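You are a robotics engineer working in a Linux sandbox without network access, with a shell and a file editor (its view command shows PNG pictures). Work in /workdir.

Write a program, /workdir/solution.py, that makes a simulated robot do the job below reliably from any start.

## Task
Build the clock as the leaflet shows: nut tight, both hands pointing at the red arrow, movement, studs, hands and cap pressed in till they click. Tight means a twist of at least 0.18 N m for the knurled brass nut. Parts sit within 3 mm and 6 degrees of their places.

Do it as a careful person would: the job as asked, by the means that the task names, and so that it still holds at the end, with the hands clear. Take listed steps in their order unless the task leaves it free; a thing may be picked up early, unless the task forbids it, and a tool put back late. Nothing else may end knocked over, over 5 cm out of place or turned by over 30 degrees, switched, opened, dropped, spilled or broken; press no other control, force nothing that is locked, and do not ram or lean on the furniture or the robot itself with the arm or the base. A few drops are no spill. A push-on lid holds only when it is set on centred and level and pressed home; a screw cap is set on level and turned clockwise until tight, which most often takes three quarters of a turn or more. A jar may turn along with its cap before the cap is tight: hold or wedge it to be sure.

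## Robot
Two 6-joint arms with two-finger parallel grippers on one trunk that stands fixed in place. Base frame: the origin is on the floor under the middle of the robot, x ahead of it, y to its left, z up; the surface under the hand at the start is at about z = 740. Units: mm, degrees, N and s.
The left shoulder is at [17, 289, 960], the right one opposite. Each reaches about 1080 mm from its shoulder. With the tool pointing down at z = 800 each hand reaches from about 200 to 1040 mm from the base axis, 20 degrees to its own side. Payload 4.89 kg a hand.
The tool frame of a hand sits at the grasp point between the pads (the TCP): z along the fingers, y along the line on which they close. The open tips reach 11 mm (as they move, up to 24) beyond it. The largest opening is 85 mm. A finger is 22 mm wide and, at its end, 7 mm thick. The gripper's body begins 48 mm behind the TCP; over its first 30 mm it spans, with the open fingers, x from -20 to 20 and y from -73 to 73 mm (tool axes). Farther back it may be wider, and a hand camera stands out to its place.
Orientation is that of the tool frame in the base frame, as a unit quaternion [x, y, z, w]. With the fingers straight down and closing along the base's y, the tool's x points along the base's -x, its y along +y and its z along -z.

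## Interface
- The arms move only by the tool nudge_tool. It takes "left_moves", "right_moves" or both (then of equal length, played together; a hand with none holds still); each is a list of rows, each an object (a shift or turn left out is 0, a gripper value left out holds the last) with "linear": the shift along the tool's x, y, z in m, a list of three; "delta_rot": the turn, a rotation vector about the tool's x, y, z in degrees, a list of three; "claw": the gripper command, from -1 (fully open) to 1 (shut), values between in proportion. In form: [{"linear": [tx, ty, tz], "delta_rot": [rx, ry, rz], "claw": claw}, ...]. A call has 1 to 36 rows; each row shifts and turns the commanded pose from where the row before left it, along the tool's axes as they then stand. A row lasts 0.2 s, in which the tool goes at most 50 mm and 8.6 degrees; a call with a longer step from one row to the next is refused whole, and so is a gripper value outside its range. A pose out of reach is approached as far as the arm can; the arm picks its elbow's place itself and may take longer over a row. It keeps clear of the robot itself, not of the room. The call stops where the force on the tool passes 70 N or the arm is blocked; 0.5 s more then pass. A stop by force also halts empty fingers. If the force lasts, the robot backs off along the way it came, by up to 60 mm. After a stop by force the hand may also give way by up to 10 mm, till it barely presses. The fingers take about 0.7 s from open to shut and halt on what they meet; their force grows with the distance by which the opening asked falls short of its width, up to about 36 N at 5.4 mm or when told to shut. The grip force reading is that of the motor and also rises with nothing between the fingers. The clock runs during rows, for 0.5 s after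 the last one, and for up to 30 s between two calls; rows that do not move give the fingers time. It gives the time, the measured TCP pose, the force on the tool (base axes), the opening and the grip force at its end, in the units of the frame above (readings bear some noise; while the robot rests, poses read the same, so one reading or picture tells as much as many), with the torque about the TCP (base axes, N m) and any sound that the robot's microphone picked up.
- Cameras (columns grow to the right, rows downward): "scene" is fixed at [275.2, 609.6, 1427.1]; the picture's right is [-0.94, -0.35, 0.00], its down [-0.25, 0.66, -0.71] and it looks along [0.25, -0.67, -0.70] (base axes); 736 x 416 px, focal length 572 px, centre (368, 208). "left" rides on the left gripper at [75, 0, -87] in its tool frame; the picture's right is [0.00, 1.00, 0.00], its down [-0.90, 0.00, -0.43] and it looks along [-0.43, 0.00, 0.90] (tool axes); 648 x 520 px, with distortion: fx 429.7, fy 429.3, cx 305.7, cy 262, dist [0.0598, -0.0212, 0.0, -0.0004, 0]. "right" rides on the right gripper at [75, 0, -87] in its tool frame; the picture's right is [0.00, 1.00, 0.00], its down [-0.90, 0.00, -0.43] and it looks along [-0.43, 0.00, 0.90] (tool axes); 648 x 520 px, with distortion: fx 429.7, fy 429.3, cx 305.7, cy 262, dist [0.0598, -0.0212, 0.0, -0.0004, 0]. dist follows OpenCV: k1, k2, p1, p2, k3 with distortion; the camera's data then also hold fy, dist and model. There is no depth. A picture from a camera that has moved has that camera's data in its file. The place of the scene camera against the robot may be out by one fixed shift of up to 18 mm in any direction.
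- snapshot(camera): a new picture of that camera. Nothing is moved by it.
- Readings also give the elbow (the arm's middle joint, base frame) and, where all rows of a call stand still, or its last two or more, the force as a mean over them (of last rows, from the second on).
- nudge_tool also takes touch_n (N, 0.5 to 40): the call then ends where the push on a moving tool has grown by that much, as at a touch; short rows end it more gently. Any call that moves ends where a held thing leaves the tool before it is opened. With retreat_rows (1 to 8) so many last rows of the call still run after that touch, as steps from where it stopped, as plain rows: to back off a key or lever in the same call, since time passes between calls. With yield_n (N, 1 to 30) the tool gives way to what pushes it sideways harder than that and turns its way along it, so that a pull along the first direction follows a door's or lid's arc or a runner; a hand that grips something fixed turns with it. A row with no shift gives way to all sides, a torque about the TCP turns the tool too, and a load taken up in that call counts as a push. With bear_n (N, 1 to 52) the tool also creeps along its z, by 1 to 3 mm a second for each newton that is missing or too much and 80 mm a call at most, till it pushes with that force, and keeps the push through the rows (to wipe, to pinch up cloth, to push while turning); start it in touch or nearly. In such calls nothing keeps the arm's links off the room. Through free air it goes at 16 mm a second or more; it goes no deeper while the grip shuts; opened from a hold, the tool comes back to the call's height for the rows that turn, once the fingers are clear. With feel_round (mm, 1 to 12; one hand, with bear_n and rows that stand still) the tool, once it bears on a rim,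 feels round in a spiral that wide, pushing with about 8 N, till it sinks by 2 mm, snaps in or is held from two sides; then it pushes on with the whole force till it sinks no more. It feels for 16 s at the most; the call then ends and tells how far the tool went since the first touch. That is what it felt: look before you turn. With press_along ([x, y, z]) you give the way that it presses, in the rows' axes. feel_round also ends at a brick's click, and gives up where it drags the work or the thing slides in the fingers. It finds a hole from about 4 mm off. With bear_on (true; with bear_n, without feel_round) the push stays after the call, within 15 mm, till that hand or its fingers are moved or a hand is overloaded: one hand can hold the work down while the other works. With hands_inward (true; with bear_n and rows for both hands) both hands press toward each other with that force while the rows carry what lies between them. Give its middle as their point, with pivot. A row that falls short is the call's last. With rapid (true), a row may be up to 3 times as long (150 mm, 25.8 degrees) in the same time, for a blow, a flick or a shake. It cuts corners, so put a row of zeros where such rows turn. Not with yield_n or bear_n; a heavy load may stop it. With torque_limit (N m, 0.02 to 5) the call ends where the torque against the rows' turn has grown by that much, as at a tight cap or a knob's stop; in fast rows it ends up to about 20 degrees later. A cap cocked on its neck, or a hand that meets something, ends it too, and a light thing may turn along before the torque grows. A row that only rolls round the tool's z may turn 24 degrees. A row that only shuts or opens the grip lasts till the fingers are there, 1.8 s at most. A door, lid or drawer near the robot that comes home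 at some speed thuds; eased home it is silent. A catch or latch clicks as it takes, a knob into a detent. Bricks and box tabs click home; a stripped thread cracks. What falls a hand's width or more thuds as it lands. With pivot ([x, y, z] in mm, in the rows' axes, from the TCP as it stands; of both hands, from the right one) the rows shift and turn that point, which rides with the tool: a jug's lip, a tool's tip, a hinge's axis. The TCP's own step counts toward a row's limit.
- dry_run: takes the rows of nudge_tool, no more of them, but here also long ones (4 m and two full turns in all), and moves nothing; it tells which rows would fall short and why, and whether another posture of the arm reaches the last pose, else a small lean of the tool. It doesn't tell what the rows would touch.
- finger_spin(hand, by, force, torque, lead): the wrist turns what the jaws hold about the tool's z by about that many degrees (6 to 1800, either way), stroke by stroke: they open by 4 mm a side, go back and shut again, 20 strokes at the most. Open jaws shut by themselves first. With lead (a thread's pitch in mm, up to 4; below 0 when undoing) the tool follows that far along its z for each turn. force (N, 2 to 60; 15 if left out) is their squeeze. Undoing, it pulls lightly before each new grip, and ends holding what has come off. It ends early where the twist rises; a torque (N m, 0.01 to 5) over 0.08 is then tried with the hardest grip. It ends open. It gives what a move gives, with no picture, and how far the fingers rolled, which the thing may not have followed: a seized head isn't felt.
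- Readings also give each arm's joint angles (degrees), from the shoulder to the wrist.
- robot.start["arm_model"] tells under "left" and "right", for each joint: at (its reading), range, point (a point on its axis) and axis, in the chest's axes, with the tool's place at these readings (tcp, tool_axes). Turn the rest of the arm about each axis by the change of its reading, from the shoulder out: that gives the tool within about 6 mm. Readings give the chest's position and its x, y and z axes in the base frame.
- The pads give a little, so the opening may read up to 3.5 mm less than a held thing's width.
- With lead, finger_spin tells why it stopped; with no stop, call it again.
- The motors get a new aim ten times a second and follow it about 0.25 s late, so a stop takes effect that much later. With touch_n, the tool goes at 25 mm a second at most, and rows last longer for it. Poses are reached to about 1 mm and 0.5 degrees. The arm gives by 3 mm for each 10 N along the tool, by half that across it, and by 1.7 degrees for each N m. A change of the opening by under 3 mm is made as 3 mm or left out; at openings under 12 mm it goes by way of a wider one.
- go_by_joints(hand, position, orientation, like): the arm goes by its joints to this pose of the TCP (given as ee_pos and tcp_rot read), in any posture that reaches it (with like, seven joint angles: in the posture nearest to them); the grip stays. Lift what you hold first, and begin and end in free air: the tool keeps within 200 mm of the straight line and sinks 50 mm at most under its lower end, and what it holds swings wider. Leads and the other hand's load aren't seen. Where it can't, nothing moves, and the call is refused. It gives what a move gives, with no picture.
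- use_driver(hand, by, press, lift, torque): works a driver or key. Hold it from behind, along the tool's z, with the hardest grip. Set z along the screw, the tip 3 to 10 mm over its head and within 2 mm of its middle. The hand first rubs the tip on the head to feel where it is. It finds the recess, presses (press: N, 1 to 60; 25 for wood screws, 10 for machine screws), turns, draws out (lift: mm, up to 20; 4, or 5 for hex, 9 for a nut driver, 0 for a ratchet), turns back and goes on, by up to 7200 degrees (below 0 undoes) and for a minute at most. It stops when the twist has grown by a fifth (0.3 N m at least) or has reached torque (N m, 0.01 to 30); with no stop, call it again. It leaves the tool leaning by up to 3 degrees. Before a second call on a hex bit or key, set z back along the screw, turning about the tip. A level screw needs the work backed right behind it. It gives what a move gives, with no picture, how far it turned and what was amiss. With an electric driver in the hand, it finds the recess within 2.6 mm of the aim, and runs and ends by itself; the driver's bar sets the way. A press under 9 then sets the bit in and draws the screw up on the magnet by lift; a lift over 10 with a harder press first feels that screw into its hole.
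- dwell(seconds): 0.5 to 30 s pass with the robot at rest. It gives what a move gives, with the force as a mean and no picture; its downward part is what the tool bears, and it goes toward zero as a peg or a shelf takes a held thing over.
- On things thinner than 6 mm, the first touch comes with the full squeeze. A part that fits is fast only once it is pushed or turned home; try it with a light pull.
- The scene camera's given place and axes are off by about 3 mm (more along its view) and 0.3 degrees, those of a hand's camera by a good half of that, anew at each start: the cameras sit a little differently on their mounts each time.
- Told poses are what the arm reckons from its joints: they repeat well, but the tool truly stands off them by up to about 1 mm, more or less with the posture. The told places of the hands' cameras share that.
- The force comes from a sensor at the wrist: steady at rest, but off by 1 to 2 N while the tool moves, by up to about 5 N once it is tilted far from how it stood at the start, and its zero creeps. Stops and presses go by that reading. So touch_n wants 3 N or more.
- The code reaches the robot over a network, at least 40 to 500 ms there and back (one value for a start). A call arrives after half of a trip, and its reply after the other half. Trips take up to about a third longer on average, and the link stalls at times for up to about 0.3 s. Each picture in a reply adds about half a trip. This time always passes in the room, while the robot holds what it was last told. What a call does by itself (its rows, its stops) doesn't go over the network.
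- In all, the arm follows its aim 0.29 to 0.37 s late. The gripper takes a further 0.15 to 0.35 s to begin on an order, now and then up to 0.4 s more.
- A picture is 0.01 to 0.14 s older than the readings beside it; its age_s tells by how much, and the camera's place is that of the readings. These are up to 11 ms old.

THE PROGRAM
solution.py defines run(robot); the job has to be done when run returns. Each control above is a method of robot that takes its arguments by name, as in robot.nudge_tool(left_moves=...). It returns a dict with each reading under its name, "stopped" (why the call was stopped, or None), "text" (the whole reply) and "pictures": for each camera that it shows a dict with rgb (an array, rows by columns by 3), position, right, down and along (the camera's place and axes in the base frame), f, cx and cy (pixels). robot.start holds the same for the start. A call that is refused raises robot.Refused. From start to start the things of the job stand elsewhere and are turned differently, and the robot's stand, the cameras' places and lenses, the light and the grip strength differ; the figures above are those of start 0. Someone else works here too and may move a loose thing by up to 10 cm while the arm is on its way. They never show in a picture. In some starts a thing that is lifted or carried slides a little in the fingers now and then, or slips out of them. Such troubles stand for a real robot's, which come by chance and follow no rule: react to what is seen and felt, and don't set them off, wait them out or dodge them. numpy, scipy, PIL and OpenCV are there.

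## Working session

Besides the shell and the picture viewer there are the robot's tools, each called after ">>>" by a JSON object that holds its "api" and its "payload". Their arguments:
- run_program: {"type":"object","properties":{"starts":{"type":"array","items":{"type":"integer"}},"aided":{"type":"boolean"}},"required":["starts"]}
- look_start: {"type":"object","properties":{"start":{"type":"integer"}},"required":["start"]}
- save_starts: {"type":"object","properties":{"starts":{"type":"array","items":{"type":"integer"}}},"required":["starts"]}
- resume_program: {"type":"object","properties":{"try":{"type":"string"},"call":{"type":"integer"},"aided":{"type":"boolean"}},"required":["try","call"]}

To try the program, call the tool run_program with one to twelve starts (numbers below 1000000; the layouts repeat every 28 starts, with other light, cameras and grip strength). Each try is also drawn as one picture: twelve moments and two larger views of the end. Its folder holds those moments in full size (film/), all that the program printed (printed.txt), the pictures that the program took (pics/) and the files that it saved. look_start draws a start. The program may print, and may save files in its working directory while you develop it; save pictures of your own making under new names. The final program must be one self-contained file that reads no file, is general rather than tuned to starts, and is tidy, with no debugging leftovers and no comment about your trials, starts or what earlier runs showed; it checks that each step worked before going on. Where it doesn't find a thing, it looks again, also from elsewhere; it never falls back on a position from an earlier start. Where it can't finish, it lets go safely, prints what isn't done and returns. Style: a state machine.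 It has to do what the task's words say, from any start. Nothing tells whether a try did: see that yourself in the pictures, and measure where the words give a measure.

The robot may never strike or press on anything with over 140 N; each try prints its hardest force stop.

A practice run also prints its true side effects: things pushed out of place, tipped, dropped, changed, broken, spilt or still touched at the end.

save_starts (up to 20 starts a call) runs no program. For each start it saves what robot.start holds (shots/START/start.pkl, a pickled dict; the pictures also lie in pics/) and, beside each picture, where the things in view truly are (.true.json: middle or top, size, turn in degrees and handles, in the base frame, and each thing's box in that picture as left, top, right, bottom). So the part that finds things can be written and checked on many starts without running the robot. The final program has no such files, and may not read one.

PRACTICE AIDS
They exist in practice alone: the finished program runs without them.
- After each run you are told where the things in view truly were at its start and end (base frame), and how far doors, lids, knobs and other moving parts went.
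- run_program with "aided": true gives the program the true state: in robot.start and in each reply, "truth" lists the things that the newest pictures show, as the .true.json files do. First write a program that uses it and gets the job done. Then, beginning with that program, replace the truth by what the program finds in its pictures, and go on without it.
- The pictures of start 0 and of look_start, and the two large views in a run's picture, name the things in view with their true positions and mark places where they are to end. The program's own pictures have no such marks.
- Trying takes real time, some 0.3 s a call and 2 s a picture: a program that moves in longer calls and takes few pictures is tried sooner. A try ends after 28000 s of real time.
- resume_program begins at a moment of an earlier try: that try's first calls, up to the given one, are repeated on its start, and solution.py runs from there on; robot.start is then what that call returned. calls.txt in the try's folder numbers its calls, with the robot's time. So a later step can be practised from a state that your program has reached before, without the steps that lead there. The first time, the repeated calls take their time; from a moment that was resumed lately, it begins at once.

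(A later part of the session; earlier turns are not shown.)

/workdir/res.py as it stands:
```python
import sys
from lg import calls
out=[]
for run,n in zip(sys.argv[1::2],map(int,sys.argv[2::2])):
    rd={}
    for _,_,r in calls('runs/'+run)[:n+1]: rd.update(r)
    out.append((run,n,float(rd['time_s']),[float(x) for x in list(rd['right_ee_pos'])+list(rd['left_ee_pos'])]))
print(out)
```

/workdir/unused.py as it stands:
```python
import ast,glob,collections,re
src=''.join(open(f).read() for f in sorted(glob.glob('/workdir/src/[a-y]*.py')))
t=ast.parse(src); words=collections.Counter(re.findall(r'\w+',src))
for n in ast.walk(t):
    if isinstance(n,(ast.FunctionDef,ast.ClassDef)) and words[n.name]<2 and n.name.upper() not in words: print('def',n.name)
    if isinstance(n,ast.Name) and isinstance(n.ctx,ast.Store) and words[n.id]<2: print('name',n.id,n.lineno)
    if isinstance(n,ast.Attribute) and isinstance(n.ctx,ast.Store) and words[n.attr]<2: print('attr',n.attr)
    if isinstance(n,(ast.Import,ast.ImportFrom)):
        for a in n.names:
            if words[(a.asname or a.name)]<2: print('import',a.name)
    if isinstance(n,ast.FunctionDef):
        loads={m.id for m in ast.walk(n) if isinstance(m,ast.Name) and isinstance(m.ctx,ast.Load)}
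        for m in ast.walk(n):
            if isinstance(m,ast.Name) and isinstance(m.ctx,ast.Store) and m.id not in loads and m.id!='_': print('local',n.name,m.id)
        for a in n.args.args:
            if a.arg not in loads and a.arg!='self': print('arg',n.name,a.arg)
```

>>> {"api": "run_program", "payload": {"starts": [163,158,166,161], "aided": true}}

```text
start 163: the program ran to its end; ended at 497 s after 225 calls; force stops 0; side effects: none; picture: runs/051_start163/film.png
truly, at the start (base frame, mm): marbled clock dial middle [471.0, 45.0, 748.0], turned -6.0 degrees; yellow centre cover middle [708.0, 292.0, 745.0], turned -177.0 degrees; steel washer middle [741.0, -205.0, 758.0], turned -88.0 degrees; small orange stud middle [530.0, 302.0, 748.0], turned -167.0 degrees; large teal stud middle [552.0, 250.0, 750.0], turned 104.0 degrees; small orange stud middle [506.0, 211.0, 748.0], turned -47.0 degrees; small orange stud middle [638.0, 333.0, 748.0], turned 95.0 degrees; small orange stud middle [673.0, 233.0, 748.0], turned -6.0 degrees; large teal stud middle [633.0, 188.0, 760.0], turned -90.0 degrees; small orange stud middle [514.0, -122.0, 748.0], turned -89.0 degrees; small orange stud middle [547.0, -153.0, 750.0], turned 56.0 degrees; large teal stud middle [462.0, -168.0, 750.0], turned 161.0 degrees; large teal stud middle [634.0, -137.0, 760.0], turned -90.0 degrees; small orange stud middle [634.0, -179.0, 760.0], turned -90.0 degrees; small orange stud middle [666.0, -225.0, 750.0], turned 127.0 degrees; clock movement middle [780.0, 47.0, 758.0], turned 64.0 degrees
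truly, at the end (base frame, mm): marbled clock dial middle [471.0, 44.0, 748.0], turned -6.0 degrees; yellow centre cover middle [472.0, 44.0, 762.0], turned 161.0 degrees; small orange stud middle [530.0, 302.0, 748.0], turned -167.0 degrees; large teal stud middle [552.0, 250.0, 750.0], turned 104.0 degrees; small orange stud middle [506.0, 211.0, 748.0], turned -47.0 degrees; small orange stud middle [638.0, 333.0, 748.0], turned 95.0 degrees; small orange stud middle [673.0, 233.0, 748.0], turned -6.0 degrees; large teal stud middle [633.0, 188.0, 760.0], turned -90.0 degrees; small orange stud middle [514.0, -122.0, 748.0], turned -89.0 degrees; small orange stud middle [547.0, -153.0, 750.0], turned 56.0 degrees; large teal stud middle [462.0, -168.0, 750.0], turned 161.0 degrees; large teal stud middle [634.0, -137.0, 760.0], turned -90.0 degrees; small orange stud middle [634.0, -179.0, 760.0], turned -90.0 degrees; small orange stud middle [666.0, -225.0, 750.0], turned 127.0 degrees; clock movement middle [471.0, 44.0, 773.0], turned -6.0 degrees; knurled brass nut middle [471.0, 44.0, 774.0], turned -88.0 degrees
real time 613 s, cpu 114 s

start 158: the program ran to its end; ended at 553 s after 287 calls; force stops 0; side effects: none; picture: runs/051_start158/film.png
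truly, at the start (base frame, mm): marbled clock dial middle [605.0, 48.0, 748.0], turned -90.0 degrees; yellow centre cover middle [833.0, 308.0, 745.0], turned 143.0 degrees; steel washer middle [765.0, -232.0, 758.0], turned -77.0 degrees; small orange stud middle [562.0, 350.0, 748.0], turned -110.0 degrees; large teal stud middle [464.0, 250.0, 750.0], turned 80.0 degrees; small orange stud middle [524.0, 201.0, 748.0], turned 138.0 degrees; small orange stud middle [681.0, 331.0, 748.0], turned 42.0 degrees; small orange stud middle [687.0, 226.0, 748.0], turned -31.0 degrees; large teal stud middle [633.0, 188.0, 760.0], turned -90.0 degrees; small orange stud middle [547.0, -75.0, 750.0], turned 76.0 degrees; small orange stud middle [529.0, -177.0, 750.0], turned -56.0 degrees; large teal stud middle [608.0, -263.0, 760.0], turned -82.0 degrees; large teal stud middle [661.0, -93.0, 750.0], turned -88.0 degrees; small orange stud middle [644.0, -215.0, 760.0], turned -82.0 degrees; small orange stud middle [650.0, -257.0, 760.0], turned -82.0 degrees; clock movement middle [764.0, 101.0, 758.0], turned -176.0 degrees
truly, at the end (base frame, mm): marbled clock dial middle [604.0, 48.0, 748.0], turned -90.0 degrees; yellow centre cover middle [604.0, 48.0, 762.0], turned 125.0 degrees; small orange stud middle [562.0, 350.0, 748.0], turned -110.0 degrees; large teal stud middle [464.0, 250.0, 750.0], turned 80.0 degrees; small orange stud middle [524.0, 201.0, 748.0], turned 138.0 degrees; small orange stud middle [681.0, 331.0, 748.0], turned 42.0 degrees; small orange stud middle [687.0, 226.0, 748.0], turned -31.0 degrees; large teal stud middle [633.0, 188.0, 760.0], turned -90.0 degrees; small orange stud middle [547.0, -75.0, 750.0], turned 76.0 degrees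; small orange stud middle [529.0, -177.0, 750.0], turned -56.0 degrees; large teal stud middle [608.0, -263.0, 760.0], turned -82.0 degrees; large teal stud middle [661.0, -93.0, 750.0], turned -88.0 degrees; small orange stud middle [644.0, -215.0, 760.0], turned -82.0 degrees; small orange stud middle [650.0, -257.0, 760.0], turned -82.0 degrees; clock movement middle [604.0, 48.0, 773.0], turned -90.0 degrees; knurled brass nut middle [604.0, 48.0, 774.0], turned -91.0 degrees
real time 715 s, cpu 119 s

start 166: the program ran to its end; ended at 426 s after 222 calls; force stops 0; side effects: none; picture: runs/051_start166/film.png
truly, at the start (base frame, mm): marbled clock dial middle [616.0, -55.0, 748.0], turned 3.0 degrees; yellow centre cover middle [681.0, 229.0, 745.0], turned -142.0 degrees; steel washer middle [784.0, -280.0, 758.0], turned -92.0 degrees; small orange stud middle [616.0, 261.0, 748.0], turned 35.0 degrees; large teal stud middle [520.0, 140.0, 760.0], turned -73.0 degrees; small orange stud middle [532.0, 100.0, 760.0], turned -73.0 degrees; small orange stud middle [643.0, 201.0, 748.0], turned 170.0 degrees; small orange stud middle [684.0, 136.0, 748.0], turned 75.0 degrees; large teal stud middle [735.0, 113.0, 750.0], turned 88.0 degrees; small orange stud middle [532.0, -199.0, 748.0], turned -120.0 degrees; small orange stud middle [520.0, -246.0, 748.0], turned 65.0 degrees; large teal stud middle [583.0, -314.0, 760.0], turned -92.0 degrees; large teal stud middle [628.0, -231.0, 760.0], turned -92.0 degrees; small orange stud middle [661.0, -311.0, 748.0], turned -159.0 degrees; small orange stud middle [625.0, -315.0, 760.0], turned -92.0 degrees; clock movement middle [764.0, -48.0, 758.0], turned -110.0 degrees
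truly, at the end (base frame, mm): marbled clock dial middle [617.0, -54.0, 748.0], turned 3.0 degrees; yellow centre cover middle [617.0, -54.0, 762.0], turned -155.0 degrees; steel washer middle [617.0, -54.0, 769.0], turned -78.0 degrees; small orange stud middle [616.0, 261.0, 748.0], turned 35.0 degrees; large teal stud middle [520.0, 140.0, 760.0], turned -73.0 degrees; small orange stud middle [532.0, 100.0, 760.0], turned -73.0 degrees; small orange stud middle [643.0, 201.0, 748.0], turned 170.0 degrees; small orange stud middle [684.0, 136.0, 748.0], turned 75.0 degrees; large teal stud middle [735.0, 113.0, 750.0], turned 88.0 degrees; small orange stud middle [532.0, -199.0, 748.0], turned -120.0 degrees; small orange stud middle [520.0, -246.0, 748.0], turned 65.0 degrees; large teal stud middle [583.0, -314.0, 760.0], turned -92.0 degrees; large teal stud middle [628.0, -231.0, 760.0], turned -92.0 degrees; small orange stud middle [661.0, -311.0, 748.0], turned -159.0 degrees; small orange stud middle [625.0, -315.0, 760.0], turned -92.0 degrees; clock movement middle [617.0, -54.0, 773.0], turned 4.0 degrees
real time 551 s, cpu 100 s

start 161: the program ran to its end; ended at 536 s after 274 calls; force stops 0; side effects: none; picture: runs/051_start161/film.png
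truly, at the start (base frame, mm): marbled clock dial middle [722.0, 23.0, 748.0], turned -102.0 degrees; yellow centre cover middle [515.0, 97.0, 745.0], turned -20.0 degrees; steel washer middle [754.0, -235.0, 758.0], turned -93.0 degrees; small orange stud middle [530.0, 322.0, 748.0], turned -172.0 degrees; large teal stud middle [579.0, 220.0, 760.0], turned -91.0 degrees; small orange stud middle [524.0, 159.0, 748.0], turned -42.0 degrees; small orange stud middle [648.0, 309.0, 748.0], turned -6.0 degrees; small orange stud middle [621.0, 220.0, 760.0], turned -91.0 degrees; large teal stud middle [683.0, 183.0, 750.0], turned -118.0 degrees; small orange stud middle [507.0, -75.0, 748.0], turned -94.0 degrees; small orange stud middle [501.0, -153.0, 750.0], turned 145.0 degrees; large teal stud middle [530.0, -274.0, 750.0], turned 172.0 degrees; large teal stud middle [653.0, -162.0, 760.0], turned -93.0 degrees; small orange stud middle [650.0, -204.0, 760.0], turned -93.0 degrees; small orange stud middle [636.0, -291.0, 750.0], turned -51.0 degrees; clock movement middle [792.0, 233.0, 758.0], turned 25.0 degrees
truly, at the end (base frame, mm): marbled clock dial middle [721.0, 23.0, 748.0], turned -103.0 degrees; yellow centre cover middle [720.0, 23.0, 762.0], turned -37.0 degrees; small orange stud middle [530.0, 322.0, 748.0], turned -172.0 degrees; large teal stud middle [579.0, 220.0, 760.0], turned -91.0 degrees; small orange stud middle [524.0, 159.0, 748.0], turned -42.0 degrees; small orange stud middle [648.0, 309.0, 748.0], turned -6.0 degrees; small orange stud middle [621.0, 220.0, 760.0], turned -91.0 degrees; large teal stud middle [683.0, 183.0, 750.0], turned -118.0 degrees; small orange stud middle [507.0, -75.0, 748.0], turned -94.0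 degrees; small orange stud middle [501.0, -153.0, 750.0], turned 145.0 degrees; large teal stud middle [530.0, -274.0, 750.0], turned 172.0 degrees; large teal stud middle [653.0, -162.0, 760.0], turned -93.0 degrees; small orange stud middle [650.0, -204.0, 760.0], turned -93.0 degrees; small orange stud middle [636.0, -291.0, 750.0], turned -51.0 degrees; clock movement middle [721.0, 23.0, 773.0], turned -103.0 degrees; knurled brass nut middle [721.0, 23.0, 774.0], turned 139.0 degrees
real time 666 s, cpu 85 s
```

```bash
cd /workdir && for r in runs/051*; do echo == $r; grep -E "EDGE|TWISTS|Error|refused|\] (cover|washer|nut): |SET_ASIDE (c|w|n)|DRAG|look_closer (cov|was|nut)|Not done" $r/notes.txt | cut -c1-200 | sed 's/teal stud at.*//'; done
```

```text
== runs/051_start158
[64]    look_closer cove([834.4 308.  740.5] t0 b0 m0.06) err[1.4 0.  0.5] y143 t0
[64] cover: the left hand can't reach [842. 308. 809.]
[90]    look_closer cove([834.5 307.9 740. ] t0 b0 m0.08) err[ 1.5 -0.1  0. ] y143 t0
[108]    look_closer wash([ 764.3 -231.7  757. ] t0 b0 m0.02) err[-0.7  0.3  0.5] y-77 t0
[114] EDGE no way washer
[114] SET_ASIDE washer t249
[118]    errand G(right SET_ASIDE c44 open34 lean0 wash([ 761.2 -319.7  745.4] t35 b-180 m0.00)) cpu3
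[122]    look_closer wash([ 759.7 -320.   740. ] t0 b0 m0.14) err[-0.3  0.  -0.5] y-77 t0
[140]    look_closer nut([ 515.1 -325.1  740. ] t0 b0 m0.06)
[146] EDGE no way nut
[146] SET_ASIDE nut t306
[150]    errand G(right SET_ASIDE c44 open38 lean0 nut([ 503.2 -279.5  746.7] t34 b-165 m0.00))
[154]    look_closer nut([ 502.5 -279.9  740. ] t0 b0 m0.04)
[279] TWISTS 12 20 17 16 19 18 15 17 21 18 18 20 16 15 18 17 17 20 18 14 16 21 15 20 17 14 16 20 19 23 20 14 14 18 17 19 21 17 15 21 18 20 24 20 12 17 19 16 23 19 4 18 19 19 22 19 14 16 22 14 14
[286] Not done: 
== runs/051_start161
[64]    look_closer cove([514.8  97.3 740. ] t0 b0 m0.10) err[-0.2  0.3  0. ] y-20 t0
[70] EDGE no way cover
[70] SET_ASIDE cover t168
[74]    errand G(left SET_ASIDE c42 open67 lean0 cove([542.1  18.2 755.7] t35 b135 m0.00))
[78]    look_closer cove([540.3  17.5 740. ] t0 b0 m0.07) err[-0.7 -0.5  0. ] y-36 t0
[96]    look_closer wash([ 754.4 -234.7  757. ] t0 b0 m0.05) err[0.4 0.3 0.5] y-93 t0
[102] EDGE no way washer
[102] SET_ASIDE washer t226
[106]    errand G(right SET_ASIDE c44 open34 lean0 wash([600.8 -79.5 745.9] t35 b-150 m0.00))
[110]    look_closer wash([601.5 -79.2 740. ] t0 b0 m0.14) err[ 0.5 -0.2 -0.5] y-77 t0
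[127]    look_closer nut([ 415.1 -170.9  739.9] t0 b0 m0.03)
[133] EDGE no way nut
[133] SET_ASIDE nut t281
[137]    errand G(right SET_ASIDE c44 open38 lean0 nut([ 441.9 -118.2  746.7] t35 b-135 m0.00))
[141]    look_closer nut([ 441.  -118.9  740. ] t0 b0 m0.20)
[266] TWISTS 16 21 16 17 18 20 19 24 20 15 17 22 19 19 21 15 16 20 18 22 26 17 15 23 19 19 25 22 13 21 18 17 25 23 14 17 22 20 23 24 17 16 23 21 22 25 21 14 25 22 20 25 20 16 23 23 19 27 22 15 15
[273] Not done: 
== runs/051_start163
[64]    look_closer cove([708.4 290.1 740.4] t0 b0 m0.14) err[ 0.4 -1.9  0.4] y-177 t0
[70] EDGE no way cover
[70] SET_ASIDE cover t167
[74]    errand G(left SET_ASIDE c42 open67 lean0 cove([763.1 239.2 756.3] t35 b165 m0.00))
[78]    look_closer cove([763.1 240.3 740.2] t0 b0 m0.13) err[ 0.1 -1.7  0.2] y168 t0
[96]    look_closer wash([ 741.8 -204.8  757. ] t0 b0 m0.03) err[0.8 0.2 0.5] y-88 t0
[101] washer: the fingers closed to 0 mm, not to 24 mm
[129]    look_closer wash([ 738.2 -202.   757. ] t0 b0 m0.02) err[ 0.2 -0.   0.5] y-100 t0
[146]    look_closer nut([ 497.2 -215.6  740.4] t0 b0 m0.06)
[152] EDGE no way nut
[152] SET_ASIDE nut t340
[156]    errand G(right SET_ASIDE c42 open38 lean0 nut([ 502.5 -238.8  747.5] t35 b-150 m0.00))
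[160]    look_closer nut([ 501.4 -239.8  740.7] t0 b0 m0.06)
[217] TWISTS 9 14 16 20 30 22 23 36 36
[224] Not done: 
== runs/051_start166
[63]    look_closer cove([681.4 229.2 740.8] t0 b0 m0.05) err[0.4 0.2 0.8] y-142 t0
[69] EDGE no way cover
[69] SET_ASIDE cover t146
[73]    errand G(left SET_ASIDE c42 open67 lean0 cove([763.5 198.9 756.1] t35 b165 m0.00))
[77]    look_closer cove([761.9 198.8 740.4] t0 b0 m0.05) err[-0.1 -0.2  0.4] y-142 t0
[95]    look_closer wash([ 784.2 -280.6  757.1] t0 b0 m0.03) err[ 0.2 -0.6  0.6] y-92 t0
[101] EDGE no way washer
[101] SET_ASIDE washer t202
[105]    errand G(right SET_ASIDE c42 open34 lean0 wash([780.6 -80.2 746.4] t35 b-150 m0.00))
[109]    look_closer wash([780.5 -79.8 740. ] t0 b0 m0.15) err[ 0.5 -0.8 -0.5] y-79 t0
[126]    look_closer nut([ 448.9 -305.4  740. ] t0 b0 m0.08)
[132] nut: it slipped out of the fingers
[158]    look_closer nut([ 408.6 -321.2  740. ] t0 b0 m0.14)
[214] TWISTS 14 16 23 24 25 30 34 34
[221] Not done: 
```

```bash
cd /workdir; ls; cat build.sh; wc -l src/*.py; awk 'length>120' src/[a-g]*.py; python3 unused.py
```

```text
__pycache__
aa.py
base.py
build.sh
cam.py
chk.py
chk2.py
chk3.py
chk4.py
chk5.py
chk6.py
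ck.py
cl.py
cov.py
cov2.py
dev.py
dv.py
dy.py
e1.py
e2.py
ed.py
endv.py
exp
final_040.py
fix0left.pkl
ih.py
kin.py
lg.py
miny.py
mont.py
nf.sh
nt.sh
om.py
park.py
pics
plan.py
pu.py
res.py
rp.py
rp2.py
runs
short.py
shots
show.py
slid.py
solution.py
src
src_035
src_037
src_038
src_041
src_046
src_047
st.py
start0
sv.py
t.py
t2.py
tab.py
tq.sh
tr.sh
tru.py
tw.py
unused.py
v
wall.py
#!/bin/bash
# build.sh [extra files]: dev build (RES="run call" replays a log first); build.sh final: without the harness
cd /workdir
if [ "$1" = final ]; then cat src/[a-y]*.py > solution.py; else cat src/[a-y]*.py "$@" src/z_dev.py > solution.py; fi
if [ -n "$RES" ]; then R=$(python3 res.py $RES); sed -i "s/^_RESUME = None/_RESUME = $R/" solution.py; fi
python3 -m py_compile solution.py
   341 src/a_geometry.py
   353 src/b_vision.py
   136 src/c_dial.py
   307 src/d_bench.py
   259 src/e_motion.py
   334 src/f_plans.py
   509 src/g_job.py
    59 src/z_dev.py
  2298 total
def __str__
```

```bash
cd /workdir; diff -r src_047 src | head -400
```

```text
diff -r src_047/a_geometry.py src/a_geometry.py
226a227
> FLAT_KINDS = (COVER, WASHER, NUT, HOUR, MINUTE)
diff -r src_047/b_vision.py src/b_vision.py
339c339
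<     return [tipped(0, 360)] + ([tipped(90, 30)] if kind is CAP else [])
---
>     return [tipped(0, 360)] + ([] if kind is WASHER else [tipped(90, 30)])
diff -r src_047/g_job.py src/g_job.py
7c7
< THREAD_PITCH, TIGHT, AIMED_TWIST = 1.5, 0.18, 0.27
---
> THREAD_PITCH, TIGHT, AIMED_TWIST, SLOW_STROKES = 1.5, 0.18, 0.31, 5
9c9
< EMPTY_GAP, WEAK_GRIP = 1.3, 36.0
---
> EMPTY_GAP = 1.3
214,215c214,217
<         if self.held.kind in (HOUR, MINUTE) and abs(self.held.axis[1]) > 0.5:
<             # It is held by its faces, so it stands on its edge: it is tipped to fall flat.
---
>         part = Part(self.held.kind, rig.tool(hand) @ self.held.pose)
>         on_edge = part.kind in FLAT_KINDS and 50 < part.tilt < 130
>         if on_edge:
>             # It is tipped, so that it falls flat.
217,218c219,220
<             rig.slide(hand, moved_by(rig.aim[hand], tips, np.r_[10 * Z, 35 * tool[:3, 0]]))
<         self.bench.loose.append(Part(self.held.kind, rig.tool(hand) @ self.held.pose))
---
>             rig.slide(hand, moved_by(rig.aim[hand], tips, np.r_[10 * Z, 35 * unit(np.cross(part.axis, Z))]))
>         self.bench.loose.append(part)
220c222
<         return State.CHOOSE
---
>         return State.SURVEY if on_edge else State.CHOOSE
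370a373,375
>             elif part.kind in FLAT_KINDS and self.held_gap < part.kind.top + 1.5 and abs(self.held.axis[1]) < 0.5:
>                 # It has tipped between the pads, which now hold it by its faces.
>                 self.held = Part(part.kind, moved_by(self.held.pose, self.held.middle, np.r_[0, 0, 0, 90 * X]))
485,500c490,505
<         """Turns the seated nut on in small steps, bearing down so that the dial holds; tells whether it is tight."""
<         hand, rig = self.hand, self.rig
<         self.take_nut(0.0)
<         rig.slide(hand, rig.aim[hand] @ pose(2.5 * Z))
<         zero = rig.twist(hand)
<         slowly = [rig.aim[hand] @ pose(axes=turn(Z, angle)) for angle in range(2, 73, 2)]
<         tight = bool(rig.follow({hand: slowly}, torque_limit=TIGHT + 0.02))
<         for _ in range(10):
<             rig.follow({hand: [rig.aim[hand] @ pose(axes=turn(Z, 4))] * 3})
<             tight = tight or rig.twist(hand) - zero > TIGHT
<             if rig.twist(hand) - zero > AIMED_TWIST:
<                 return True
<         if rig.squeeze(hand) < WEAK_GRIP:
<             # The pads slip on the knurl before that, and drag the nut farthest in one quick sweep.
<             rig.follow({hand: screwed(rig.aim[hand], min(180.0, rig.arms[hand].roll_range(rig.angles(hand))[1]))})
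<         return tight
---
>         """Turns the seated nut on in small steps, bearing down so that the dial holds; tells whether it is tight.
> 
>         In a weak grip the pads slip on the knurl, and take the nut only a little farther with each stroke.
>         """
>         hand, rig, twists = self.hand, self.rig, []
>         for _ in range(SLOW_STROKES):
>             self.take_nut(0.0)
>             rig.slide(hand, rig.aim[hand] @ pose(2.5 * Z))
>             for _ in range(12):
>                 rig.follow({hand: [rig.aim[hand] @ pose(angle / 72 * Z, turn(Z, angle)) for angle in (2, 4, 6, 6)]})
>                 twists.append(rig.twist(hand))
>                 if twists[-1] > AIMED_TWIST:
>                     return True
>             if np.median(twists[-6:]) < TIGHT / 2:
>                 return False
>         return max(twists) > TIGHT
```

```bash
cd /workdir; rm -rf src_052; cp -r src src_052; ./build.sh final; cp solution.py final_052.py; wc solution.py; grep -n "open(\|pickle\|truth\|np.load\|imwrite" solution.py | head
```

```text
  2239  13464 110908 solution.py
```

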